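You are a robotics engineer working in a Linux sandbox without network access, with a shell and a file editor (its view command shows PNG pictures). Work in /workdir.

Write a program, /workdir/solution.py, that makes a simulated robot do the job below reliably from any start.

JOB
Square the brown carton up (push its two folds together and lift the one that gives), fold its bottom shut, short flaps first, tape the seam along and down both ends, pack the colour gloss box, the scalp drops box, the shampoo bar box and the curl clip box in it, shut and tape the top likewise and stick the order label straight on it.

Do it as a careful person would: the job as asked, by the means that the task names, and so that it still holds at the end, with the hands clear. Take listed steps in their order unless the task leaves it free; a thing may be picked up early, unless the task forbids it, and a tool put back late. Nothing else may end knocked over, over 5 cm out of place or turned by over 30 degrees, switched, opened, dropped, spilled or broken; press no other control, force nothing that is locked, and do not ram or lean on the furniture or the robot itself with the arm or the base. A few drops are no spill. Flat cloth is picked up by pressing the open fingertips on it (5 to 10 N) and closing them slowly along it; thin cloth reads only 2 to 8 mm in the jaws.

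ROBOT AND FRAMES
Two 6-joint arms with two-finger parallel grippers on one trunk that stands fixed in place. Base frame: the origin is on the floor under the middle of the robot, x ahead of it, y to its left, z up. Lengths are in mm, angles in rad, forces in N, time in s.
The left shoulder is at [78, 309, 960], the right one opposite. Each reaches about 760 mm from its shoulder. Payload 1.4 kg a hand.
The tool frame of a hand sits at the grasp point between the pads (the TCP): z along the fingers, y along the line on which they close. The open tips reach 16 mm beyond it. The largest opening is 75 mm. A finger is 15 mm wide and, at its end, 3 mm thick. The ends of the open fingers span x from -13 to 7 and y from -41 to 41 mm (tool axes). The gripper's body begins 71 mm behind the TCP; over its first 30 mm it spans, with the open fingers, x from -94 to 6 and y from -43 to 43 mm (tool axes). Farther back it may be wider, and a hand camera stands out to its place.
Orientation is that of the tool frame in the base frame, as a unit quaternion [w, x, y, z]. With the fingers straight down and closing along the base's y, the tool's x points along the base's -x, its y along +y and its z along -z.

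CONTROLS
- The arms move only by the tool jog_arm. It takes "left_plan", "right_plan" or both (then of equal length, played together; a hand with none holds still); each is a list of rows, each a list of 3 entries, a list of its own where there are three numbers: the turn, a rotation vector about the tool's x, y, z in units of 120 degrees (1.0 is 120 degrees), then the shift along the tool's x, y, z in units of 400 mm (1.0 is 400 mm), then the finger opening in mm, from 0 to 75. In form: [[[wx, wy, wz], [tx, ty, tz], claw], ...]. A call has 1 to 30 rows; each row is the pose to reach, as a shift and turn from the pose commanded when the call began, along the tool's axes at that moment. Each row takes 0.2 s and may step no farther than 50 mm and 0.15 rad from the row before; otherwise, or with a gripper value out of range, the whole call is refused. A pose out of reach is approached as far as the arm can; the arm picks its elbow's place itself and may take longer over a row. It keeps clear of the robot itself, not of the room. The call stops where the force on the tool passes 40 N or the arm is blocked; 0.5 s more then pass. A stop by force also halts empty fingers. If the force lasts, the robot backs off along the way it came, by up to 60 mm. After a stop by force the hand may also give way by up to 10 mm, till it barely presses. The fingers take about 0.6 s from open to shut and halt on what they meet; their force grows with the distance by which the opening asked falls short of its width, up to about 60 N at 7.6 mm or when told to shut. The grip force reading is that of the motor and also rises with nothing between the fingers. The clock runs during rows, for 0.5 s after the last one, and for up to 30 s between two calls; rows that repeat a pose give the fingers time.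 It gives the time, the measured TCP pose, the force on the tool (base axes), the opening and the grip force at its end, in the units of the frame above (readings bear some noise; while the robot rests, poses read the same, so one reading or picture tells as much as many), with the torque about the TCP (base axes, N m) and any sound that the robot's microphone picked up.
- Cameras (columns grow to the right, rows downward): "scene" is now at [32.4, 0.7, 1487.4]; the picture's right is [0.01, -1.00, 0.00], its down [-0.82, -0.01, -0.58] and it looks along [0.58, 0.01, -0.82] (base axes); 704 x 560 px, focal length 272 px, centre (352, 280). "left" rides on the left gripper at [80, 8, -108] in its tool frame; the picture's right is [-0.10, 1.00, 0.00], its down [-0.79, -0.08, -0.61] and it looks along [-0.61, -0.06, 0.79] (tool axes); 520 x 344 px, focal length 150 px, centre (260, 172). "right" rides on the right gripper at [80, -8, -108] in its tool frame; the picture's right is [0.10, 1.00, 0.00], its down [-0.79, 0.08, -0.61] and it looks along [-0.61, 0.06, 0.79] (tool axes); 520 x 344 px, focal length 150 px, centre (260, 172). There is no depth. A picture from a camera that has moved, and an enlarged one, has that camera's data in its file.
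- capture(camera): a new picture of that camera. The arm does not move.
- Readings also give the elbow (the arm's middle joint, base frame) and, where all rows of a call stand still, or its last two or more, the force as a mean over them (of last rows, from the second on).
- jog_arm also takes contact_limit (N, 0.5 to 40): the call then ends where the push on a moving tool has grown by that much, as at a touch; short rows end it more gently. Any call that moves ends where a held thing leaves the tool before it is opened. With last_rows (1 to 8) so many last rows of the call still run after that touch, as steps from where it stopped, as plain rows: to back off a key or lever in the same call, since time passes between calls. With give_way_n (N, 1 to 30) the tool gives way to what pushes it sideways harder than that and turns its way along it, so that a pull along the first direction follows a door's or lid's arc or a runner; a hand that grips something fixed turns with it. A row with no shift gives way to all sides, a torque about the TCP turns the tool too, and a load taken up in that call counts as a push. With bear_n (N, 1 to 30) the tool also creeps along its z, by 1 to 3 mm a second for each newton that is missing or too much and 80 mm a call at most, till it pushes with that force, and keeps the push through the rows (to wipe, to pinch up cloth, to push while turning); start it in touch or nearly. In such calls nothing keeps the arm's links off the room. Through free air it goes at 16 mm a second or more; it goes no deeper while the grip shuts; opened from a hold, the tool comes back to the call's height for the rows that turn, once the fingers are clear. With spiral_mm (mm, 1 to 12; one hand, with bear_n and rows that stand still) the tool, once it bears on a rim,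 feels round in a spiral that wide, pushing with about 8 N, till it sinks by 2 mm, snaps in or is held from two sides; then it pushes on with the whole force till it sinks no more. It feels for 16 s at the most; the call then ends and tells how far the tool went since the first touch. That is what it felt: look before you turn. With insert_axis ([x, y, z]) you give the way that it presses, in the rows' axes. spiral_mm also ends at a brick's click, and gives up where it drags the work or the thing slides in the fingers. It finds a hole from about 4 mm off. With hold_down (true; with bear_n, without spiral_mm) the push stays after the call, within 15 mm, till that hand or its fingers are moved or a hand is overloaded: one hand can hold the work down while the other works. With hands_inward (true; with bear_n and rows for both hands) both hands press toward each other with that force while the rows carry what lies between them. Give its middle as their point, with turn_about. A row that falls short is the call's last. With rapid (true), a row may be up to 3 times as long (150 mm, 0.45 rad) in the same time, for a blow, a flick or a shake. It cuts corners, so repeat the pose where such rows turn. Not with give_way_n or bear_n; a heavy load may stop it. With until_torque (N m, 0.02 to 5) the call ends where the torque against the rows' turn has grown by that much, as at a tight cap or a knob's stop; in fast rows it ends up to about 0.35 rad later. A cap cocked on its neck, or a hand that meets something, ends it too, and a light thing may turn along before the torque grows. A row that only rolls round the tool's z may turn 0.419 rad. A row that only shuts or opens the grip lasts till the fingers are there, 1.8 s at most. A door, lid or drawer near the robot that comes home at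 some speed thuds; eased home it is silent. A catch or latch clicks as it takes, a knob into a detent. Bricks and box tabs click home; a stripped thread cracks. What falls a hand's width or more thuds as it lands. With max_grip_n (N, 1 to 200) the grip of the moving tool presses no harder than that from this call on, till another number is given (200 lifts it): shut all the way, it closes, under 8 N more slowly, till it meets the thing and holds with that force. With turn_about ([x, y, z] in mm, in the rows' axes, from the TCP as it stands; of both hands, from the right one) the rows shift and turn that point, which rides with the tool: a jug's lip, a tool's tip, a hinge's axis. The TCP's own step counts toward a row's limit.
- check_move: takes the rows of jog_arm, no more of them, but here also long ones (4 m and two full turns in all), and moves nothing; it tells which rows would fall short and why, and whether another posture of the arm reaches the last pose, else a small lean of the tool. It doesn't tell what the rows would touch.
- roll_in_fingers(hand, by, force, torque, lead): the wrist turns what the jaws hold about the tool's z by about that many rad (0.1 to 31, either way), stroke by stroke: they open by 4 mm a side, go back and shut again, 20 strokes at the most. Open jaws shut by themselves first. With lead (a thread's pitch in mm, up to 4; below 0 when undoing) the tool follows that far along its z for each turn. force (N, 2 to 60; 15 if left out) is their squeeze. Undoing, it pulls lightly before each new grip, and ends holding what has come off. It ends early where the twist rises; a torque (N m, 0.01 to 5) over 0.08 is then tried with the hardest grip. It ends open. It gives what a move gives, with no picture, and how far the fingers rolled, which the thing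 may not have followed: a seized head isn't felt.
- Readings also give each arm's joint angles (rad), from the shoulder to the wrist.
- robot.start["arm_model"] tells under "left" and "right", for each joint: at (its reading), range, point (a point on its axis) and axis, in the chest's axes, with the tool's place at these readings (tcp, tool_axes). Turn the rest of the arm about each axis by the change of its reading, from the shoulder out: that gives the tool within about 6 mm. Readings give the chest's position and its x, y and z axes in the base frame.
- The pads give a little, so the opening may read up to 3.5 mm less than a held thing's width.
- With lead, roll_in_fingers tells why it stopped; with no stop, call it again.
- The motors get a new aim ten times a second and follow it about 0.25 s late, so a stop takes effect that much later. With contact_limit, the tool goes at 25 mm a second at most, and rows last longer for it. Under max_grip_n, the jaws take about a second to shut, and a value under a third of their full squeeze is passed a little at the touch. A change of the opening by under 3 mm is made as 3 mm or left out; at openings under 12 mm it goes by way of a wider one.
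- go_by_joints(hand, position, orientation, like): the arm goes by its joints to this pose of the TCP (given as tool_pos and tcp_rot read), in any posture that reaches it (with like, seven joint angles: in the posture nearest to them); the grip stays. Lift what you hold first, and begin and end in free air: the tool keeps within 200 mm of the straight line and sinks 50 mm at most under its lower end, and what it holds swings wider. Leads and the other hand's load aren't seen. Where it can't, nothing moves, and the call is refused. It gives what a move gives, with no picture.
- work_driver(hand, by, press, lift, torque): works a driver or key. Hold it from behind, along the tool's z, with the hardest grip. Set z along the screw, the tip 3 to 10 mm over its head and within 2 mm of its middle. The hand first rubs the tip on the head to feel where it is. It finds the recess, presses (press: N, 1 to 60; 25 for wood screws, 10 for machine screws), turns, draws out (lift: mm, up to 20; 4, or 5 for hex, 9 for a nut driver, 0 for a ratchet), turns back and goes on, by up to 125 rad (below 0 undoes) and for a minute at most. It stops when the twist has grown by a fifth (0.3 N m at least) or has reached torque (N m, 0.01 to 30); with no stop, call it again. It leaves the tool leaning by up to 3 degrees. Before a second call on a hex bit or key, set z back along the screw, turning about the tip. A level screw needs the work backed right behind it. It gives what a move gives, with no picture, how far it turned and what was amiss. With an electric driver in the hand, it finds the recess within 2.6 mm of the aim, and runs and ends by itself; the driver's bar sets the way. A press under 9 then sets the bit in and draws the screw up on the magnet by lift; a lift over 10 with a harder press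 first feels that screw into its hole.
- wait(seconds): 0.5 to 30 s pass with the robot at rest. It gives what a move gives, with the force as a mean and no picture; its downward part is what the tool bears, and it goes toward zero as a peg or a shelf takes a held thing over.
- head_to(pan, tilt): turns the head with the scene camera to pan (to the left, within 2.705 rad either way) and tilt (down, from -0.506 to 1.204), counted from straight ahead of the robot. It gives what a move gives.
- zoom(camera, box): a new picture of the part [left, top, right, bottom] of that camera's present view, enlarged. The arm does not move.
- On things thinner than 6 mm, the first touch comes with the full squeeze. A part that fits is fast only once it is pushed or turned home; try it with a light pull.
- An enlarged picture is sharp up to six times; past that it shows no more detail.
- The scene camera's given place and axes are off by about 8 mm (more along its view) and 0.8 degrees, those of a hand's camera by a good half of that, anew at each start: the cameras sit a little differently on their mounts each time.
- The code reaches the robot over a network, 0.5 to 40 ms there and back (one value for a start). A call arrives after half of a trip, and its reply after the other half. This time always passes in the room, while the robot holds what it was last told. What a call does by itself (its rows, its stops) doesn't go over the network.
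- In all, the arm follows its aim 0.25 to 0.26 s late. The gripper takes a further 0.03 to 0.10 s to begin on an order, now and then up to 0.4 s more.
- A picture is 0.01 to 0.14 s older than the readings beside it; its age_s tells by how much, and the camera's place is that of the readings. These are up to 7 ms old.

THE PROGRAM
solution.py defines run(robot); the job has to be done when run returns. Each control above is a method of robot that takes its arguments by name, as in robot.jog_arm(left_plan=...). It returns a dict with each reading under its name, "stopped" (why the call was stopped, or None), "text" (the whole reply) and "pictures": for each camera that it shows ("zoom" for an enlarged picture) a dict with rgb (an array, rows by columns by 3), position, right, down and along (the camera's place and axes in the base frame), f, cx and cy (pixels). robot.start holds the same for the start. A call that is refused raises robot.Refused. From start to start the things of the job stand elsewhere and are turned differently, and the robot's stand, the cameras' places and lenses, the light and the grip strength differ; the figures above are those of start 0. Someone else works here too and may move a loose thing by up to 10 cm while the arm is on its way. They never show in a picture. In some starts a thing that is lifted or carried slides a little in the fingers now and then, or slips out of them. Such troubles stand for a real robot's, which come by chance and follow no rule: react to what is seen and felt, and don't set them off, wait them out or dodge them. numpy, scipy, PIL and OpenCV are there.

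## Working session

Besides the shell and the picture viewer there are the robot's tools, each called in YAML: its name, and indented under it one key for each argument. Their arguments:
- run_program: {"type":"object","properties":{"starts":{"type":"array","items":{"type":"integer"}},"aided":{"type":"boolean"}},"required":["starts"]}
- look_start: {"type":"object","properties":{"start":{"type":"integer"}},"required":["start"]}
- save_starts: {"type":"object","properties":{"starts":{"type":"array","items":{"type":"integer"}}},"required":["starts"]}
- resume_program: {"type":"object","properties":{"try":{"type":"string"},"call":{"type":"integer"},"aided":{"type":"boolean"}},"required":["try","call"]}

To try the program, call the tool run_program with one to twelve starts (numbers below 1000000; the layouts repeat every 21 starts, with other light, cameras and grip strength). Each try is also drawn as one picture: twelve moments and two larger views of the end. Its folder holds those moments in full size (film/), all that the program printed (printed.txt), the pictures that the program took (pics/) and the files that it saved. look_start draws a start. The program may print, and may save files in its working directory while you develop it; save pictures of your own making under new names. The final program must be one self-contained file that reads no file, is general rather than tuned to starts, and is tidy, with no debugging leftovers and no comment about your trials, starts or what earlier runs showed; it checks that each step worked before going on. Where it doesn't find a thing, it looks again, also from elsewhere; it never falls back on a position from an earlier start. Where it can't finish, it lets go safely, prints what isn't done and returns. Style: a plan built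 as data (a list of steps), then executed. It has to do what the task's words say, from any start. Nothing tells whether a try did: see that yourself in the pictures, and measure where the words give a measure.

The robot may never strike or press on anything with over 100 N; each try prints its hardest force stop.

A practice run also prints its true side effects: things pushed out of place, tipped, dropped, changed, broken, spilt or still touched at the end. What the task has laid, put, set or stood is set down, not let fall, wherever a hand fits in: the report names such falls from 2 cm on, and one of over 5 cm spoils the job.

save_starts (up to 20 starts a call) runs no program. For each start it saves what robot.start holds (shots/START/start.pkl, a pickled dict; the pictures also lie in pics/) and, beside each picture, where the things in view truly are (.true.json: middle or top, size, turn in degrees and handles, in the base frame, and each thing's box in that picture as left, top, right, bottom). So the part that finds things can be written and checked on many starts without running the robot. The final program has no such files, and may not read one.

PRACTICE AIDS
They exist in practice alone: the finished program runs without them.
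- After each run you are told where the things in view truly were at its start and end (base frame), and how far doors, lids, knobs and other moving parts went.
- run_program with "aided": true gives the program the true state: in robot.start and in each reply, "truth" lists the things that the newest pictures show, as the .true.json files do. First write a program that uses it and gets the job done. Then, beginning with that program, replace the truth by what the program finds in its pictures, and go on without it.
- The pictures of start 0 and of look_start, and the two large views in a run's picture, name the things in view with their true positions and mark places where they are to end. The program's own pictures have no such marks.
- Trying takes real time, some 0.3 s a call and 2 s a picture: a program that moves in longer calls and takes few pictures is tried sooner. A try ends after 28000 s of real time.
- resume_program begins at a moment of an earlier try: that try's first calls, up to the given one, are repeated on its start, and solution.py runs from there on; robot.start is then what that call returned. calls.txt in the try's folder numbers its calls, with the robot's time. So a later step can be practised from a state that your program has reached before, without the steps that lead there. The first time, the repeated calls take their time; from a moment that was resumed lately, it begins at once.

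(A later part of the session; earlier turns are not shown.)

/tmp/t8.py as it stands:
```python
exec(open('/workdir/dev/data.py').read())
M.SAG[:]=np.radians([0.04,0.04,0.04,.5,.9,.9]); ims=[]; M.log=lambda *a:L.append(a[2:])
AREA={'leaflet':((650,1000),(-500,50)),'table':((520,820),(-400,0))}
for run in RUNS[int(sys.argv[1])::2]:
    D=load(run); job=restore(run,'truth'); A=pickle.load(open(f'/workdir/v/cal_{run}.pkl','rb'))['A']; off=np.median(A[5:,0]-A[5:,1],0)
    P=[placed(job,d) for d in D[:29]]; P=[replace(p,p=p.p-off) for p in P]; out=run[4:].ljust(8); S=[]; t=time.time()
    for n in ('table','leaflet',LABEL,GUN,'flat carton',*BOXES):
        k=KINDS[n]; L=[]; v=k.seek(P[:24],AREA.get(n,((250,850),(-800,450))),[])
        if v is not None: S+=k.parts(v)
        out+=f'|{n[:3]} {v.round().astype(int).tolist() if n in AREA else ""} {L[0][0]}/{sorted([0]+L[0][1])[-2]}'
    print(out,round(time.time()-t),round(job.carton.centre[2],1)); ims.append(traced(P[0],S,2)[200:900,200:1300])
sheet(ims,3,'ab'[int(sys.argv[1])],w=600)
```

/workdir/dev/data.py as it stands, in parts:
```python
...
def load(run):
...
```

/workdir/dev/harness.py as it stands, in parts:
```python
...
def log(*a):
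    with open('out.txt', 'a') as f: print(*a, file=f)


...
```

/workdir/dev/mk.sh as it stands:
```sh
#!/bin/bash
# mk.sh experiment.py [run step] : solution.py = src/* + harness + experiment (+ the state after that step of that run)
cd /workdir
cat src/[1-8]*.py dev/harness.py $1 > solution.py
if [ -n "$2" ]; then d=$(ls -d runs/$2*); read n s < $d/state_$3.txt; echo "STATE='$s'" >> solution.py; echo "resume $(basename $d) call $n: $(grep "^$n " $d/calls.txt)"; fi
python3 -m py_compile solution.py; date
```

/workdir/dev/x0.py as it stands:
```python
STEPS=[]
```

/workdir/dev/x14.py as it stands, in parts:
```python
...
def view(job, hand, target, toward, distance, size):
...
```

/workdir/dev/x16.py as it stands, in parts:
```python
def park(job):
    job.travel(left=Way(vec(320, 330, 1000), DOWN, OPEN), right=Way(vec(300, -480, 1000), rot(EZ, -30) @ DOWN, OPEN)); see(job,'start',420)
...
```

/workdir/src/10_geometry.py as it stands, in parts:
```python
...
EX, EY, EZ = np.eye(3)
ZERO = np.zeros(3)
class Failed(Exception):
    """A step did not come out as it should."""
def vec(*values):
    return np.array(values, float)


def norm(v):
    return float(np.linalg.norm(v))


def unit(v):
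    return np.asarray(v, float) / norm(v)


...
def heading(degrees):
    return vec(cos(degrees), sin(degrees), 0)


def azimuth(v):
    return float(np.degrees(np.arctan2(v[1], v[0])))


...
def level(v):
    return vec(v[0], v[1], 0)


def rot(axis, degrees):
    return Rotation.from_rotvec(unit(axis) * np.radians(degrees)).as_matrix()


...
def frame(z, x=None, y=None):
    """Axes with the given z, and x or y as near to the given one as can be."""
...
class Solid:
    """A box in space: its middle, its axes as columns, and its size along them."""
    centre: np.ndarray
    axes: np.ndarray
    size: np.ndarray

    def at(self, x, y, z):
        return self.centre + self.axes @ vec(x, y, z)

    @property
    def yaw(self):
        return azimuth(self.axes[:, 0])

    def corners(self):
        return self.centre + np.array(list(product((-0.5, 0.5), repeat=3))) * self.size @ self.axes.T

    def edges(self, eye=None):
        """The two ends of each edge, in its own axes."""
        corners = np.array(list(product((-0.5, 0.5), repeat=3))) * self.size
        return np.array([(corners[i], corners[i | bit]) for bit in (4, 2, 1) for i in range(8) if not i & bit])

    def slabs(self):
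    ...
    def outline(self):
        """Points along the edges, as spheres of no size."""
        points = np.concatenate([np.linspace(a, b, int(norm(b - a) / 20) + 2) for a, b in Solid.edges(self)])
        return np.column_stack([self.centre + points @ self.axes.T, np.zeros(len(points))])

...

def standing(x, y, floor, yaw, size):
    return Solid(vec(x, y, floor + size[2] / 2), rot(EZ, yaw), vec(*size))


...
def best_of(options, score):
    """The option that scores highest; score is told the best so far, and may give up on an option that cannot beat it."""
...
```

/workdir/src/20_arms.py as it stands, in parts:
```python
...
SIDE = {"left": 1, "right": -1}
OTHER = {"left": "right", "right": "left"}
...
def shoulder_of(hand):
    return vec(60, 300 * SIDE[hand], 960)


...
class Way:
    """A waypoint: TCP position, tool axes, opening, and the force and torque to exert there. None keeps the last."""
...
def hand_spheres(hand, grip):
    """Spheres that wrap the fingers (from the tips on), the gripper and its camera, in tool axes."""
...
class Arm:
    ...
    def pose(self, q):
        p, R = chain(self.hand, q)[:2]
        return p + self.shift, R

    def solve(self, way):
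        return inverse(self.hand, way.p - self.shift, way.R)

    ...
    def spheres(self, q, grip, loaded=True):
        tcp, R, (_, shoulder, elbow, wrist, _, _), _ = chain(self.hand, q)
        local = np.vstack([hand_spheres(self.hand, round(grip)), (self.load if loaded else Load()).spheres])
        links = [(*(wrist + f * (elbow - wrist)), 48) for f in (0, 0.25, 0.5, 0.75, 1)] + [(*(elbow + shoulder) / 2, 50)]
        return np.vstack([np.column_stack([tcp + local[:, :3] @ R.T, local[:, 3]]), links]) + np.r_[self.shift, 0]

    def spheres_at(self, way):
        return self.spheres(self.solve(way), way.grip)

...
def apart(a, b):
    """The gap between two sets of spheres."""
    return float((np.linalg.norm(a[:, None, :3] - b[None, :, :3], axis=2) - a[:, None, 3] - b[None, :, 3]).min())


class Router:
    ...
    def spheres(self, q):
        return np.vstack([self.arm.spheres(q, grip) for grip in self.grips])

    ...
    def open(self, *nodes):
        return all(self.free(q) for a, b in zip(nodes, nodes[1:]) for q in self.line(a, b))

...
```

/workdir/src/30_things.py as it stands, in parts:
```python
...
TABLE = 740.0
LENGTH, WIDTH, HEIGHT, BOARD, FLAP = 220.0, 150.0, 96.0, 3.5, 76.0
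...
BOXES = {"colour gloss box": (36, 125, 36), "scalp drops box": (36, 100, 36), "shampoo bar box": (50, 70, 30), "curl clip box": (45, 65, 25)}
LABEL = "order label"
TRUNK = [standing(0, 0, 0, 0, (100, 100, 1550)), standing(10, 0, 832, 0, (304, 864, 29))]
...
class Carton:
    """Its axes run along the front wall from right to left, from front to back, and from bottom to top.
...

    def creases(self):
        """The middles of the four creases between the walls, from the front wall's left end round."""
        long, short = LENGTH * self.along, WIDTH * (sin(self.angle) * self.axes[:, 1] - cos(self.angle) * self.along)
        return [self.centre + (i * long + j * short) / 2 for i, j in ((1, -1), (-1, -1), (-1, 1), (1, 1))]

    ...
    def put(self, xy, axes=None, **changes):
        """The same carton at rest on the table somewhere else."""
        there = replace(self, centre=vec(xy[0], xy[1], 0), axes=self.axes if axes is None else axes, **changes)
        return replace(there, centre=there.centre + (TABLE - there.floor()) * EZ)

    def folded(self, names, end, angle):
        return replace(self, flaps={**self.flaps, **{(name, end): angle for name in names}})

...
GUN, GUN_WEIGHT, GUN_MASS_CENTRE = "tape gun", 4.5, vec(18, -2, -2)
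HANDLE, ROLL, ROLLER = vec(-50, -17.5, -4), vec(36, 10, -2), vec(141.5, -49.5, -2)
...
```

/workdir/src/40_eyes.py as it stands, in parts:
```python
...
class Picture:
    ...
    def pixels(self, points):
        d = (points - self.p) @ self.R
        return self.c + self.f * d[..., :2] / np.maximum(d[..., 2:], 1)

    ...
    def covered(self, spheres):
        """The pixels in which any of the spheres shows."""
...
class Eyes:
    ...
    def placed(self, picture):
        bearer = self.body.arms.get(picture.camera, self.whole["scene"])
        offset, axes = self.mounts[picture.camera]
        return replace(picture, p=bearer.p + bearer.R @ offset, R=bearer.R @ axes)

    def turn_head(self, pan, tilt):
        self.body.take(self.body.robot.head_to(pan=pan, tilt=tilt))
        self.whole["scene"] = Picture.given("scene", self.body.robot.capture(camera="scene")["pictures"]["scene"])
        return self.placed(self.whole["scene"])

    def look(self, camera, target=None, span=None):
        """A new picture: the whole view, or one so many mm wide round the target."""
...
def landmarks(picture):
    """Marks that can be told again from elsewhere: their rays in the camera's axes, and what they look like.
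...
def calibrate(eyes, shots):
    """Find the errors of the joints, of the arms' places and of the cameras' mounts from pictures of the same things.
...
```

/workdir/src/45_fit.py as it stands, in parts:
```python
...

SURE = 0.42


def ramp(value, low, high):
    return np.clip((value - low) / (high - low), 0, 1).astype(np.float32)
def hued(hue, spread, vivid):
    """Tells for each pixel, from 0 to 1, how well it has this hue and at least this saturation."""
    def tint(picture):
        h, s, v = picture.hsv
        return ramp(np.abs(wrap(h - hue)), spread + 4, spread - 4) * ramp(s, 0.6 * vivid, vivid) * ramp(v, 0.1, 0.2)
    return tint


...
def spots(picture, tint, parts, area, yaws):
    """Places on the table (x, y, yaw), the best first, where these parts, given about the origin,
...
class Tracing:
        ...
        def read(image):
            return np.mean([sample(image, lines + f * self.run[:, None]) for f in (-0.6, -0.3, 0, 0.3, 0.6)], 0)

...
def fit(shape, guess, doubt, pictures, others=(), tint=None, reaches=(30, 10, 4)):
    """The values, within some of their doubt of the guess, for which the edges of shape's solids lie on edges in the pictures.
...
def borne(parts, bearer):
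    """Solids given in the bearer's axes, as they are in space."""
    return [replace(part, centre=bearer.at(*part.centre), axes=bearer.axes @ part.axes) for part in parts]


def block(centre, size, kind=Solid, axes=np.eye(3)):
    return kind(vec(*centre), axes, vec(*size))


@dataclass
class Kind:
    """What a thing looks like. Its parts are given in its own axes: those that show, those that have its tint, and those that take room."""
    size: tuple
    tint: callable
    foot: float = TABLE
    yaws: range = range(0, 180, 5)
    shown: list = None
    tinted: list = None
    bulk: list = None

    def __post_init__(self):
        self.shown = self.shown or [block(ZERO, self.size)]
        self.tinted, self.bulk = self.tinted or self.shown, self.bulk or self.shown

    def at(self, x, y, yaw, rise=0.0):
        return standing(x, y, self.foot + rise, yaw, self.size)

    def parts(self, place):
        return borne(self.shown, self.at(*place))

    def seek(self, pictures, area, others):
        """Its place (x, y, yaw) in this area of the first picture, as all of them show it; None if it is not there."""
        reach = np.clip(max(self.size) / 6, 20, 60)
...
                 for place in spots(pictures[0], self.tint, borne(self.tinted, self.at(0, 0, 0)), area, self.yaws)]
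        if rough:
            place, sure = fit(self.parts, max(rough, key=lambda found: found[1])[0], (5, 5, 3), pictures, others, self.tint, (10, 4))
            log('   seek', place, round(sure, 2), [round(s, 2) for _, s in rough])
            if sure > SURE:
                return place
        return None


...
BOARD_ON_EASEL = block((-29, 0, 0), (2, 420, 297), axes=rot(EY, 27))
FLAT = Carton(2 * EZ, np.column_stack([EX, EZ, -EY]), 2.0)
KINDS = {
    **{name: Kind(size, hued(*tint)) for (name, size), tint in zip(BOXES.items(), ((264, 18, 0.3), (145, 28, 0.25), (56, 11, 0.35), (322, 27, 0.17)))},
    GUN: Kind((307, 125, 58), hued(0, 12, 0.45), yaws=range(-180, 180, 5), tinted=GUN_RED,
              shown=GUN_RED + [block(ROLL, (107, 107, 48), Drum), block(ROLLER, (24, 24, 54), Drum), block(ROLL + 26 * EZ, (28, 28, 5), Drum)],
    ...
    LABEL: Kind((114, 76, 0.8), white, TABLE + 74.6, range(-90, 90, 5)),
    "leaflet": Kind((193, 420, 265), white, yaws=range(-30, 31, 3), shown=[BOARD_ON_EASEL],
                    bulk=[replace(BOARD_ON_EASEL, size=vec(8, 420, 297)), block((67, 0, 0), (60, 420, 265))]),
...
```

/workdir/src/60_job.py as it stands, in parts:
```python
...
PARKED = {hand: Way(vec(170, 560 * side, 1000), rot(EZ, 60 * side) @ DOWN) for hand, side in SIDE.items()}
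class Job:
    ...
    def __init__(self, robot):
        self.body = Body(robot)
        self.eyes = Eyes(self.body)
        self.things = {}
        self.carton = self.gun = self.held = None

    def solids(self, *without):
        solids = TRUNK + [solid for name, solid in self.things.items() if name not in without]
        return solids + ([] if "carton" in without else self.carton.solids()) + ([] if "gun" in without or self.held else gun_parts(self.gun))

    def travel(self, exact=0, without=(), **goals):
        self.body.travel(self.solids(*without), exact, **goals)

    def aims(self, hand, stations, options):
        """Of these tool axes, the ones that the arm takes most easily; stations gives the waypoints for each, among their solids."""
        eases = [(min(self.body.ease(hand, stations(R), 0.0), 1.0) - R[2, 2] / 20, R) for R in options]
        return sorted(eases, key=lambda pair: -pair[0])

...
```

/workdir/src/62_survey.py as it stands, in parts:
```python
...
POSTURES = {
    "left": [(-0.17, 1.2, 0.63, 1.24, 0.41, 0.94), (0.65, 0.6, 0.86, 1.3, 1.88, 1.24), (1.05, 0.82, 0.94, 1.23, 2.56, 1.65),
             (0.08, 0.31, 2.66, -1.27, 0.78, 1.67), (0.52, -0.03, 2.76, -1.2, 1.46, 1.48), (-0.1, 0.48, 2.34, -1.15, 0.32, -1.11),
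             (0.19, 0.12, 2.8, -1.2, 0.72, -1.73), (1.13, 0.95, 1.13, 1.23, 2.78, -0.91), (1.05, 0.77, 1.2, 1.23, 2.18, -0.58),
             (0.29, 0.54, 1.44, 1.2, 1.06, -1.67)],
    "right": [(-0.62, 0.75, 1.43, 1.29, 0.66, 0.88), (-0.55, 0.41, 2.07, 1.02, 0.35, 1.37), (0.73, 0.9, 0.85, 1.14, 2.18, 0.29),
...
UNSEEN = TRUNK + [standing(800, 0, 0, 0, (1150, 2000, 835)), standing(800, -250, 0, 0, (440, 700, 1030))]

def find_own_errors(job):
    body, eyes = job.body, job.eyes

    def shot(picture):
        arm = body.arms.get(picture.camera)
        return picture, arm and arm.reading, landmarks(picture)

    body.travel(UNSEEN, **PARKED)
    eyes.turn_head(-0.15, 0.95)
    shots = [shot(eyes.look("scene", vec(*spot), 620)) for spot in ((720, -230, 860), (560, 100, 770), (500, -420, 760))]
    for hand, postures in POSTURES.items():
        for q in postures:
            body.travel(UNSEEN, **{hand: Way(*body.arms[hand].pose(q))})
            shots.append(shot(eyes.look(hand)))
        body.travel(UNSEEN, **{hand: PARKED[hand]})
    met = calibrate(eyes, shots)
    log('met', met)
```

```bash
cd /workdir && python3 - <<'E'
p='src/45_fit.py'; s=open(p).read()
s=s.replace("shown=[BOARD_ON_EASEL],","shown=[BOARD_ON_EASEL], tinted=[block((-45, 0, -125), (110, 430, 2))],")
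open(p,'w').write(s)
p='/tmp/t8.py'; s=open(p).read()
s=s.replace("('table','leaflet',LABEL,GUN,'flat carton',*BOXES)","('table','leaflet')").replace("        if v is not None: S+=","        if n=='table': AREA['leaflet']=((v[0],v[0]+280),(v[1]-400,v[1]+400))\n        if v is not None: S+=").replace("{sorted([0]+L[0][1])[-2]}","{L[0][1]}")
open('/tmp/t9.py','w').write(s)
E
dev/mk.sh dev/x0.py;  export OMP_NUM_THREADS=1; (python3 /tmp/t9.py 0 & python3 /tmp/t9.py 1; wait)
```

```text
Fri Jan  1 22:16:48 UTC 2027
start1  |tab [599, -117, 0] 0.8/[0.86, 0.87, 0.54, 0.49, 0.87, 0.61]|lea [822, -137, -1] 1.15/[1.13, 0.79, 1.13, 0.64, 0.55, 0.54] 4 746.5
start3  |tab [699, -219, 0] 0.78/[0.84, 0.85, 0.51, 0.84, 0.81, 0.84]|lea [880, -256, -3] 1.06/[1.01, 1.02, 0.65, 1.02, 0.65, 0.66] 4 746.5
start5  |tab [699, -266, 0] 0.88/[0.92, 0.92, 0.92, 0.91, 0.83]|lea [870, -287, 0] 1.18/[1.13, 0.74, 1.15, 0.51, 0.75, 1.15] 4 746.5
start7  |tab [599, -171, 0] 0.76/[0.84, 0.85, 0.53, 0.85, 0.84]|lea [751, -245, 2] 1.16/[1.07, 0.55, 0.49, 0.57, 0.68, 0.49] 4 746.5
start9  |tab [700, -221, 0] 0.69/[0.72, 0.72, 0.42, 0.61, 0.59, 0.73]|lea [867, -241, 0] 1.09/[1.06, 0.8, 0.64, 1.05, 0.78, 0.95] 4 746.5
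start11 |tab [598, -268, 0] 0.8/[0.79, 0.79, 0.75, 0.79, 0.79, 0.78]|lea [772, -289, 0] 1.08/[1.01, 0.34, 0.55, 0.68, 0.61, 0.38] 4 746.5
start13 |tab [597, -318, 1] 0.68/[0.7, 0.7, 0.7, 0.54, 0.7, 0.39]|lea [776, -376, -8] 0.96/[0.92, 0.92, 0.7, 0.92, 0.56, 0.49] 4 746.5
start0  |tab [749, -264, 0] 0.65/[0.68, 0.53, 0.53, 0.68, 0.62, 0.5]|lea [893, -365, 7] 1.02/[1.02, 1.03, 0.73, 0.56, 1.02, 0.35] 4 746.5
start2  |tab [598, -169, 0] 0.75/[0.79, 0.51, 0.56, 0.8, 0.8, 0.8]|lea [788, -224, -9] 1.14/[1.13, 0.34, 0.38, 0.77, 1.14, 0.67] 4 746.5
start4  |tab [596, -221, 0] 0.6/[0.6, 0.6, 0.6, 0.39, 0.6, 0.52]|lea [696, -250, -6] 1.12/[1.06, 0.69, 0.87, 0.38, 0.52, 0.54] 4 746.5
start6  |tab [699, -269, 0] 0.8/[0.86, 0.86, 0.67, 0.78, 0.86]|lea [911, -256, -7] 1.27/[1.33, 1.33, 0.78, 0.41, 0.77] 3 746.5
start8  |tab [700, -218, 0] 0.86/[0.7, 0.91, 0.69, 0.9, 0.89, 0.4]|lea [841, -182, -1] 1.16/[0.86, 1.08, 0.57, 0.72, 0.77, 0.86] 4 746.5
start10 |tab [644, -273, 0] 0.81/[0.85, 0.85, 0.85, 0.82, 0.86, 0.85]|lea [868, -265, 4] 1.13/[1.0, 1.0, 0.61, 0.71, 0.38] 4 746.5
start12 |tab [596, -215, 0] 0.77/[0.74, 0.58, 0.74, 0.74, 0.74]|lea [772, -238, 0] 1.13/[1.07, 0.32, 1.06, 0.62, 0.69, 0.5] 4 746.5
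start20 |tab [700, -168, 0] 0.83/[0.9, 0.89, 0.54, 0.89, 0.89, 0.89]|lea [871, -224, -1] 1.17/[1.09, 0.42, 0.69, 1.09, 1.09, 0.69] 4 746.5
```

```bash
cd /workdir && cat dev/fake.py dev/x14.py dev/last.sh; cat dev/x12.py dev/x11.py | head -50; grep -n "STEPS" -A12 runs/035_start12/solution.py | tail -16
```

```text
"""Dry run of solution.py on a perfect, empty robot: checks plans and reach without the simulator."""
import sys, pickle, os, json, numpy as np
from scipy.spatial.transform import Rotation
os.makedirs('/tmp/fake', exist_ok=True); os.chdir('/tmp/fake')
if os.path.exists('out.txt'): os.remove('out.txt')
G = {'__name__': 'solution'}
import types; M = types.ModuleType('solution'); sys.modules['solution'] = M; G = M.__dict__
exec(compile(open('/workdir/solution.py').read(), 'solution.py', 'exec'), G)
class Fake:
    class Refused(Exception): pass
    def __init__(s, k):
        s.start = pickle.load(open(f'/workdir/shots/{k}/start.pkl', 'rb')); s.t = 0
        d = json.load(open(f'/workdir/shots/{k}/pics/000_scene.true.json')); s.start['truth'] = d if isinstance(d, list) else d['things']
    def reply(s):
        b = s.body; out = dict(t=round(s.t, 1), stopped=None, text='')
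        for h, a in b.arms.items():
            q = a.solve(a.goal); q = np.clip(q - a.zero - G['droop'](h, q) + G['SAG'] * a.effort(a.goal, q), G['LOW'], G['HIGH']); p, R = G['chain'](h, q)[:2]; x, y, z, w = Rotation.from_matrix(R).as_quat()
            out.update({h + '_tool_pos': p, h + '_tcp_rot': [w, x, y, z], h + '_joint angles': np.insert(q, 2, 0), h + '_width': s.width(a), h + '_force': [0, 0, 0]})
        return out
    def width(s, a):
        if a.goal.grip: a.had = None; return a.goal.grip
        if getattr(a, 'had', None): return a.had
        if a.width > 30:
            for n, t in s.job.things.items():
                if n in G['BOXES'] and np.linalg.norm(t.centre - a.goal.p) < 55: a.had = t.size[0]; return a.had
            if np.linalg.norm(s.job.gun.centre - a.goal.p) < 80: a.had = 21.8; return 21.8
        return 21.8 if a.load.weight > 4 else 0.0
    def jog_arm(s, **k): s.t += 0.5 + 0.2 * len(k.get('left_plan') or k.get('right_plan')); return s.reply()
    def wait(s, seconds): s.t += seconds; return s.reply()
    def go_by_joints(s, **k): s.t += 0.7; return s.reply()
    def head_to(s, **k): s.t += 1; return s.reply()
    def zoom(s, camera, box): return dict(s.reply(), truth=s.start['truth'], pictures=dict(zoom=s.start['pictures'][camera]))
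    def capture(s, camera): return dict(s.reply(), truth=s.start['truth'], pictures=s.start['pictures'])
f = Fake(int(sys.argv[1]) if len(sys.argv) > 1 else 12)
_play = G['Body'].play
def play(self, *a, **k): f.body = self; return _play(self, *a, **k)
G['Body'].play = play
_init = G['Body'].__init__
def init(self, r): _init(self, r); f.body = self
G['Body'].__init__ = init
_jinit = G['Job'].__init__
def jinit(self, r): f.job = self; _jinit(self, r)
G['Job'].__init__ = jinit
_thaw = G['thaw']
def thaw(o):
    x = _thaw(o)
    if isinstance(x, G['Body']): f.body = x
    if isinstance(x, G['Job']): f.job = x
    return x
G['thaw'] = thaw
G['see_box'] = G['see_held'] = G['see_gun'] = lambda *a, **k: None
G['peek'] = lambda *a, **k: None
G['see'] = lambda job, *a, **k: job.carton
G['landmarks'] = G['calibrate'] = lambda *a: None
G['Arm'].learn = lambda *a: None
G['run'](f)
print(open('out.txt').read())
half = LENGTH / 2 + BOARD
def roller(job,tag):
    arm=job.body.right; p=arm.p+arm.R@job.held.at(*ROLLER); d=seam_way(job.carton); q=p-on_seam(job.carton,BOTTOM,0)
    log('     roller',tag,np.array([q@d,q@np.cross(d,EZ),q[2]]),'F',job.body.last['right_force'])
def view(job, hand, target, toward, distance, size):
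    arm = job.body.arms[hand]; solids = job.solids(); other=job.body.arms[OTHER[hand]]; other=other.spheres_at(other.goal)
    eye=vec(80, 8 * SIDE[hand], -108); axis=unit(vec(-.61,-.06*SIDE[hand],.79))
    own=np.vstack([hand_spheres(hand,round(arm.goal.grip))[:-3],arm.load.spheres]); rel=own[:,:3]-eye; dist=np.linalg.norm(rel,axis=1)
    rays=[rot(EY,a)@rot(np.cross(axis,EY),b)@axis for a in (0,15,30) for b in (-45,-30,0,30,45)]
    rays=[r for r in rays if (np.arccos(rel@r/dist)-np.arcsin(np.minimum(own[:,3]/dist,1))).min()>0.12]
    base = frame(toward, x=np.cross(toward, vec(.3, .2, .9)))
    opts=[(base@rot(heading(a),l)@rot(EZ,r)@frame(ray,y=EY).T,ray,l) for ray in rays for l in (0,20,40) for a in range(0,360,45 if l else 360) for r in range(0,360,30)]
    def way(R,ray,l): return Way(target-R@(eye+distance*ray),R,arm.goal.grip,ZERO,ZERO)
    def score(o,high):
        w=way(*o); cost=o[2]/100+norm(arm.solve(w)-arm.q)/8
        e=min(1,job.body.ease(hand,[(w,solids)],high+cost))
        return (e if e-cost<=high else min(e,apart(arm.spheres_at(w),other)/60))-cost
    o,e=best_of(opts,score); log('view',len(rays),round(e,2),o[1].round(2).tolist(),o[2])
    job.travel(**{hand:way(*o)}); peek(job,target,size,hand)
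def test(job, end=BOTTOM):
    body, d = job.body, seam_way(job.carton)
    job.travel(right=rolling(job, end, -half - 45, -58, 125))
    see_held(job)
    body.move(right=rolling(job, end, -half - 22, -58, 125), step=10, exact=2); roller(job,'near')
    body.move(right=rolling(job, end, -half - 12, -58, 125, 6*d), step=4, hold=2); roller(job,'press')
    body.move(right=rolling(job,end,-half-12,-22,125,6*d+EZ), step=3, hold=1); roller(job,'upwall')
    body.move(right=[rolling(job,end,-half-12,-22,125),rolling(job,end,-half-45,-22,125)], step=6)
    view(job,'right',on_seam(job.carton,end,-half,-30), unit(d-0.3*EZ), 260, 200)
    job.travel(right=rolling(job, end, -half - 45, -58, 125))
    body.move(right=rolling(job, end, -half - 22, -58, 125), step=10, exact=2); roller(job,'near')
    body.move(right=rolling(job, end, -half - 12, -58, 125, 6*d), step=4, hold=2); roller(job,'press')
    body.move(right=rolling(job,end,-half-12,-8,125,6*d+EZ), step=3, hold=1); roller(job,'upwall')
    body.move(right=rolling(job,end,-half-9,8,110,4*d), step=3, turn=3, hold=1); roller(job,'corner')
    body.move(right=rolling(job,end,-half+4,12,100,2*d-4*EZ), step=3, turn=3, hold=1); roller(job,'top')
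    body.move(right=rolling(job,end,-60,12,85,1.5*d-6*EZ), step=6, turn=3, hold=1); roller(job,'along')
    body.move(right=[rolling(job,end,-60,12,85),rolling(job,end,-70,50,85)], step=6)
    view(job,'right',on_seam(job.carton,end,-half,-30), unit(d-0.3*EZ), 260, 200)
STEPS=[('hold',None),('test',test)]
#!/bin/bash
# usage: last.sh ncols scale [first count] ; montage of zooms of last run
d=$(ls -d /workdir/runs/*/ | tail -1); [ -n "$RUN" ] && d=/workdir/runs/$RUN/
python3 - "$d" "$@" <<'PY'
import sys,glob,os
from PIL import Image, ImageDraw
d=sys.argv[1]; n=int(sys.argv[2]); s=float(sys.argv[3])
fs=sorted(glob.glob(d+'pics/*zoom.png'))
if len(sys.argv)>4:
    a=int(sys.argv[4]); fs=fs[a:]
    if len(sys.argv)>5: fs=fs[:int(sys.argv[5])]
w=int(704*s); h=max(int(w*Image.open(f).height/Image.open(f).width) for f in fs)
W=Image.new('RGB',(w*n,h*((len(fs)+n-1)//n)))
for j,f in enumerate(fs):
    im=Image.open(f).convert("RGB"); im=im.rotate(180) if im.width==520 and os.environ.get("FLIP") else im; im=im.resize((w,int(im.height*w/im.width)),Image.LANCZOS); ImageDraw.Draw(im).text((3,3),f.split('/')[-1][:-9],fill=(0,255,255))
    W.paste(im,(w*(j%n),h*(j//n)))
W.save('/workdir/v/a.png'); print(d,len(fs))
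PY
half = LENGTH / 2 + BOARD
def test(job, end=BOTTOM):
    body, d = job.body, seam_way(job.carton)
    body.move(right=[rolling(job, end, -40, 12, 80), rolling(job, end, -50, 50, 80)], step=8)
    let_go(job)
    job.grasp=job.held.centre
    put_gun(job)
    gaze(job,'right',on_seam(job.carton,end,-half,-30), unit(d-0.4*EZ), 220, 200)
    see(job,'end',420)
STEPS=[('tape',None),('test',test)]
half = LENGTH / 2 + BOARD
def test(job, end=BOTTOM):
    body, d = job.body, seam_way(job.carton)
    held = body.left.goal
    body.move(left=[held.moved(ZERO, ZERO), held.moved(45 * EZ, ZERO)], step=15)
    job.travel(right=rolling(job, end, -half - 45, -58, 88))
    see_held(job)
    R=None
    for F,pitch,h0,h1 in ((6,88,-58,-30),(9,88,-58,-30),(6,115,-58,-30),(9,115,-30,-58),(12,100,-58,-8)):
        see(job,'now',420); d = seam_way(job.carton)
        spot=on_seam(job.carton,end,half,-35)
        if R is None:
            R=job.aim('left',lambda a:[(touching(spot,-d,a,p),job.solids()) for p in (-25,0)],[a for a in downward(72) if a[:,2]@-d>0.5])
            job.travel(left=touching(spot,-d,R,-25))
        body.move(touching(spot,-d,R,-7),rolling(job, end, -half - 20, h0, pitch), step=15, exact=2, tag='near')
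        body.move(touching(spot,-d,R,F),rolling(job, end, -half - 12, h0, pitch, F * d), step=4, hold=3, tag='press')
        body.move(right=rolling(job, end, -half - 12, h1, pitch, F * d+np.sign(h1-h0)*EZ), step=5, hold=1, tag='roll')
        log('   force', body.last['right_force'])
        body.move([touching(spot,-d,R,0),touching(spot,-d,R,-20)],[rolling(job, end, -half - 12, h1, pitch),rolling(job, end, -half - 32, h1, pitch)],step=6)
        w=rolling(job,end,-half-90,-80,88); c=on_seam(job.carton,end,-half-90,-80); T=rot(d,25)
        body.move(right=[rolling(job,end,-half-70,-60,88),replace(w,p=c+T@(w.p-c),R=T@w.R)],step=25)
        peek(job,on_seam(job.carton,end,-half,-35),260,'right')
        body.move(right=rolling(job,end,-half-60,-58,88),step=25)
STEPS=[('hold2',None),('test',test)]
903-    if isinstance(first, str): first = names.index(first) + 1
904:    for name, step, *args in STEPS[first:]:
905-        t0 = time.process_time()
906-        try:
907-            step(job, *args)
908-        except Exception:
909-            log(traceback.format_exc()[-900:]); print('failed in', name); return
910-        log(f"== {name} done #{job.body.robot.n} t={job.body.last['t']} cpu={time.process_time() - t0:.1f}")
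911-        job.body.last = {k: v for k, v in job.body.last.items() if k not in ('pictures', 'truth', 'arm_model')}
912-        with open(f'state_{name}.txt', 'w') as f:
913-            f.write(f"{job.body.robot.n} " + base64.b64encode(pickle.dumps((name, job.body.robot.n, freeze(job)))).decode())
914-
915-
916-def freeze(o):
--
940:STEPS=[('survey',true_survey),('clear',clear_the_way),('square',square_up),('park',park),('turn1',stand_up,(450,-150),105)]
```

```bash
cd /workdir && python3 - <<'E'
p='src/45_fit.py'; s=open(p).read()
s=s.replace('SURE = 0.42\n\n\n','')
i=s.index('@dataclass\nclass Kind')
s=s[:i]+'''@dataclass
class Kind:
    """What a thing looks like, and how well its edges must fit for it to count as seen.

    Its parts are given in its own axes: those that show, those that have its tint, and those that take room.
    """
    size: tuple
    tint: callable = None
    sure: float = 0.8
    foot: float = TABLE
    yaws: range = range(-90, 90, 5)
    shown: list = None
    tinted: list = None
    bulk: list = None

    def __post_init__(self):
        self.shown = self.shown or [block(ZERO, self.size)]
        self.tinted, self.bulk = self.tinted or self.shown, self.bulk or self.shown

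    def at(self, x, y, yaw, rise=0.0):
        return standing(x, y, self.foot + rise, yaw, self.size)

    def parts(self, place):
        return borne(self.shown, self.at(*place))

    def confirm(self, place, pictures, others):
        """Its place (x, y, yaw) near this one, as the pictures show it; None if it is not there."""
        place, score = fit(self.parts, place, (6, 6, 3), pictures, others, self.tint, (12, 4))
        log('   confirm', place, round(score, 2))
        return place if score > self.sure else None

    def seek(self, area, pictures, others):
        """Its place in this area of the first picture; None if it is not there."""
        reach = np.clip(max(self.size) / 6, 20, 60)
        rough = [fit(self.parts, place, (reach / 2, reach / 2, 2 * self.yaws.step), pictures[:1] + pictures[1::3], others, self.tint, (reach, reach / 3, 6))
                 for place in spots(pictures[0], self.tint, borne(self.tinted, self.at(0, 0, 0)), area, self.yaws)]
        return self.confirm(max(rough, key=lambda found: found[1])[0], pictures, others) if rough else None


def kind_of(carton):
    """The carton in its present shape."""
    yaw = round(azimuth(carton.along))
    return Kind((LENGTH, WIDTH, 0), cardboard, 0.5, 0.0, range(yaw - 45, yaw + 46, 5), carton.placed(0, 0, 0).solids())


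GUN_RED = [block((-90, -17.5, -1), (128, 25, 22)), block(ROLL + 24 * EZ, (75, 75, 1), Drum)]
EASEL = block((-29, 0, 0), (2, 420, 297), axes=rot(EY, 27))
KINDS = {
    **{name: Kind(size, hued(*tint)) for (name, size), tint in zip(BOXES.items(), ((264, 18, 0.3), (145, 28, 0.25), (56, 11, 0.35), (322, 27, 0.17)))},
    GUN: Kind((307, 125, 58), hued(0, 12, 0.45), 0.68, yaws=range(-180, 180, 5), tinted=GUN_RED,
              shown=GUN_RED + [block(ROLL, (107, 107, 48), Drum), block(ROLLER, (24, 24, 54), Drum), block(ROLL + 26 * EZ, (28, 28, 5), Drum)],
              bulk=[block((-90, -17.5, -4), (128, 25, 40)), block(ROLL, (100, 100, 58)), block((110, -35, 0), (87, 55, 58))]),
    LABEL: Kind((114, 76, 0.8), white, 0.9, TABLE + 74.6),
    "label feeder": Kind((118, 120, 75)),
    "leaflet": Kind((193, 420, 265), white, 0.8, yaws=range(-30, 31, 3), shown=[EASEL], tinted=[block((-45, 0, -125), (110, 430, 2))],
                    bulk=[replace(EASEL, size=vec(8, 420, 297)), block((67, 0, 0), (60, 420, 265))]),
    "table": Kind((700, 1200, 25), hued(27, 13, 0.38), 0.45, TABLE - 25, range(-2, 3))}
'''
open(p,'w').write(s)

p='src/30_things.py'; s=open(p).read()
s=s.replace('''    def folded(self''','''    def placed(self, x, y, yaw, **changes):
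        return self.put((x, y), rot(EZ, yaw - self.yaw) @ self.axes, **changes)

    def folded(self''')
s=s.replace('''    def creases(self):''','''    @property
    def yaw(self):
        return azimuth(self.along)

    def creases(self):''')
open(p,'w').write(s)
p='src/10_geometry.py'; s=open(p).read()
s=s.replace('''def standing(''','''def place_of(thing):
    return vec(*thing.centre[:2], thing.yaw)


def standing(''')
open(p,'w').write(s)

p='src/60_job.py'; s=open(p).read()
s=s.replace('''        self.carton = self.gun = self.held = None

    def solids(self, *without):
        solids = TRUNK + [solid for name, solid in self.things.items() if name not in without]
        return solids + ([] if "carton" in without else self.carton.solids()) + ([] if "gun" in without or self.held else gun_parts(self.gun))
''','''        self.carton = Carton(ZERO, np.column_stack([EY, EZ, EX]), 2.0)
        self.held = None

    def solids(self, *without):
        solids = TRUNK + [part for name, thing in self.things.items() if name not in without for part in borne(KINDS[name].bulk, thing)]
        return solids + ([] if "carton" in without else self.carton.solids())

    def screens(self, name):
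        """What may stand between a camera and this thing."""
        return self.solids(name, "table", *((GUN, "label feeder") if name == LABEL else ()))[len(TRUNK):]

    def top(self, margin=0):
        """The table's top: from where to where it reaches in x and in y."""
        corners = self.things["table"].corners()[:, :2]
        return np.column_stack([corners.min(0) + margin, corners.max(0) - margin])
''')
s=s.replace('''    def aims(self''','''    def park(self, *hands):
        self.travel(**{hand: PARKED[hand] for hand in hands or SIDE})

    def aims(self''')
s+='''def view(job, hand, target, toward, distance, span):
    """A picture of the target from a hand's camera, looking past its fingers and what they hold in about this direction."""
    arm, other, solids = job.body.arms[hand], job.body.arms[OTHER[hand]], job.solids()
    (eye, axes), other = job.eyes.mounts[hand], other.spheres_at(other.goal)
    own = np.vstack([hand_spheres(hand, round(arm.goal.grip))[:-3], arm.load.spheres])
    ranges = np.linalg.norm(own[:, :3] - eye, axis=1)
    rays = [rot(EY, up) @ rot(axes[:, 1], aside) @ axes[:, 2] for up, aside in product((0, 15, 30), (-45, -30, 0, 30, 45))]
    rays = [ray for ray in rays if (np.arccos((own[:, :3] - eye) @ ray / ranges) - np.arcsin(np.minimum(own[:, 3] / ranges, 1))).min() > 0.12]
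    straight = frame(toward, x=vec(0.3, 0.2, 0.9))
    options = []
    for lean, ray, roll in product((0, 20, 40), rays, range(0, 360, 30)):
        for side in range(0, 360, 45 if lean else 360):
            R = straight @ rot(heading(side), lean) @ rot(EZ, roll) @ frame(ray, y=EY).T
            options.append((lean, Way(target - R @ (eye + distance * ray), R, arm.goal.grip)))

    def score(option, high):
        lean, way = option
        cost = lean / 100 + norm(arm.solve(way) - arm.q) / 8
        ease = min(1.0, job.body.ease(hand, [(way, solids)], high + cost))
        return (ease if ease - cost <= high else min(ease, apart(arm.spheres_at(way), other) / 60)) - cost

    job.travel(**{hand: best_of(options, score)[0][1]})
    return job.eyes.look(hand, target, span)


def clear_picture(job, solids, span):
    """A picture of these solids from the head, with an arm parked first if it hides much of them."""
    points = np.vstack([solid.outline()[:, :3] for solid in solids])
    whole = job.eyes.placed(job.eyes.whole["scene"])
    column, row = np.clip(whole.pixels(points), 0, whole.size - 1).astype(int).T
    hiding = [hand for hand, arm in job.body.arms.items() if whole.covered(arm.spheres(arm.q, arm.width))[row, column].mean() > 0.12]
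    if hiding:
        job.park(*hiding)
    return job.eyes.look("scene", points.mean(0), span)


def search(job, name, kind, place):
    """Where a thing is that was last at this place: it is looked for there, then round about, then all over the table, then by each hand."""
    others, middle = job.screens(name), kind.at(*place).centre * vec(1, 1, 0) + TABLE * EZ
    near = np.column_stack([place[:2] - 130, place[:2] + 130])
    pictures = [clear_picture(job, kind.parts(place), 320 + max(kind.size))]
    found = kind.confirm(place, pictures, others)
    if found is None:
        found = kind.seek(near, pictures, others)
    if found is None:
        job.park()
        found = kind.seek(job.top(), [job.eyes.look("scene")], others)
    for hand in SIDE:
        if found is None:
            found = kind.seek(near, [view(job, hand, middle, unit(level(middle - shoulder_of(hand))) - 1.5 * EZ, 330, 700)], others)
    if found is None:
        raise Failed(f"the {name} is not to be seen")
    return found


def find(job, name):
    job.things[name] = KINDS[name].at(*search(job, name, KINDS[name], place_of(job.things[name])))
    return job.things[name]


def still_there(job, name, hand):
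    """Look at a thing from the hand that hovers over it, and note its exact place."""
    thing = job.things[name]
    found = KINDS[name].confirm(place_of(thing), [job.eyes.look(hand, thing.centre, 2.2 * max(thing.size))], job.screens(name))
    if found is not None:
        job.things[name] = KINDS[name].at(*found)
    return found is not None


def fit_carton(job, pictures, flaps=(), shear=0.0):
    """The carton as the pictures show it near its last place, and how well it fits; these flaps, and its squareness by shear, may have changed."""
    known, others = job.carton, job.screens("carton")

    def carton(v):
        return known.placed(*v[:3], angle=v[3], flaps={**known.flaps, **dict(zip(flaps, v[4:]))})

    guess = np.r_[place_of(known), known.angle, [known.flaps[key] for key in flaps]]
    found, score = fit(lambda v: carton(v).solids(), guess, (10, 10, 4, shear, *[10] * len(flaps)), pictures, others, cardboard, (28, 12, 6, 3))
    return carton(found), score


def measure(job, flaps=(), shear=0.0):
    """Look at the carton from the head, and note how it stands."""
    carton, score = fit_carton(job, [clear_picture(job, job.carton.solids(), 520)], flaps, shear)
    if score < 0.5:
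        job.carton = job.carton.placed(*search(job, "carton", kind_of(job.carton), place_of(job.carton)))
        carton, score = fit_carton(job, [clear_picture(job, job.carton.solids(), 520)], flaps, shear)
    job.carton = carton
    return carton


'''
open(p,'w').write(s)

p='src/62_survey.py'; s=open(p).read()
s=s[:s.index('def find_own_errors')]+'''def look_round(job):
    """Take pictures from the head and from both hands, and learn the robot's own errors from them."""
    body, eyes = job.body, job.eyes

    def shot(picture):
        arm = body.arms.get(picture.camera)
        return picture, arm and body.last, landmarks(picture)

    body.travel(UNSEEN, **PARKED)
    eyes.turn_head(-0.15, 0.95)
    shots = [shot(eyes.look("scene", vec(*spot), 620)) for spot in ((720, -230, 860), (560, 100, 770), (500, -420, 760))]
    for hand, postures in POSTURES.items():
        for q in postures:
            body.travel(UNSEEN, **{hand: Way(*body.arms[hand].pose(q))})
            shots.append(shot(eyes.look(hand)))
        body.travel(UNSEEN, **{hand: PARKED[hand]})
    return calibrate(eyes, shots)


def survey(job):
    """Find everything; the heights at which the boxes and the carton show also tell how high the robot stands."""
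    pictures = look_round(job)
    pictures.insert(0, job.eyes.look("scene"))

    def seek(name, kind, area):
        place = kind.seek(area, pictures, [])
        return search(job, name, kind, np.r_[np.mean(area, 1), np.median(kind.yaws)]) if place is None else place

    job.things["table"] = KINDS["table"].at(650, -220, 0)
    kinds = {"carton": kind_of(job.carton.put((0, 0))), **{name: KINDS[name] for name in BOXES}}
    rises = []
    for name, kind in kinds.items():
        place = fit(kind.parts, np.r_[kind.guess(job.top(), pictures, []), 0], (8, 8, 3, 8), pictures, [], kind.tint, (24, 10, 4))[0]
        rises.append(place[3])
    drop = np.median(rises) * EZ
    job.eyes.lower(drop)
    pictures = [replace(picture, p=picture.p - drop) for picture in pictures]
    job.things["table"] = KINDS["table"].at(*seek("table", KINDS["table"], ((520, 820), (-400, 0))))
    (near, far), (right, left) = job.top()
    job.things["leaflet"] = KINDS["leaflet"].at(*seek("leaflet", KINDS["leaflet"], ((near + 300, far - 70), (right + 200, left - 200))))
    job.carton = job.carton.placed(*seek("carton", kinds["carton"], job.top(40)))
    for name in (LABEL, GUN, *BOXES):
        job.things[name] = KINDS[name].at(*seek(name, KINDS[name], job.top()))
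    label = job.things[LABEL]
    job.things["label feeder"] = KINDS["label feeder"].at(*label.at(26, 0, 0)[:2], label.yaw)
'''
open(p,'w').write(s)
E
grep -n "def calibrate" -A40 src/40_eyes.py | head -5
```

```text
168:def calibrate(eyes, shots):
169-    """Find the errors of the joints, of the arms' places and of the cameras' mounts from pictures of the same things.
170-
171-    Each shot is a picture, the joint readings of the arm that took it, and its landmarks.
172-    """
```

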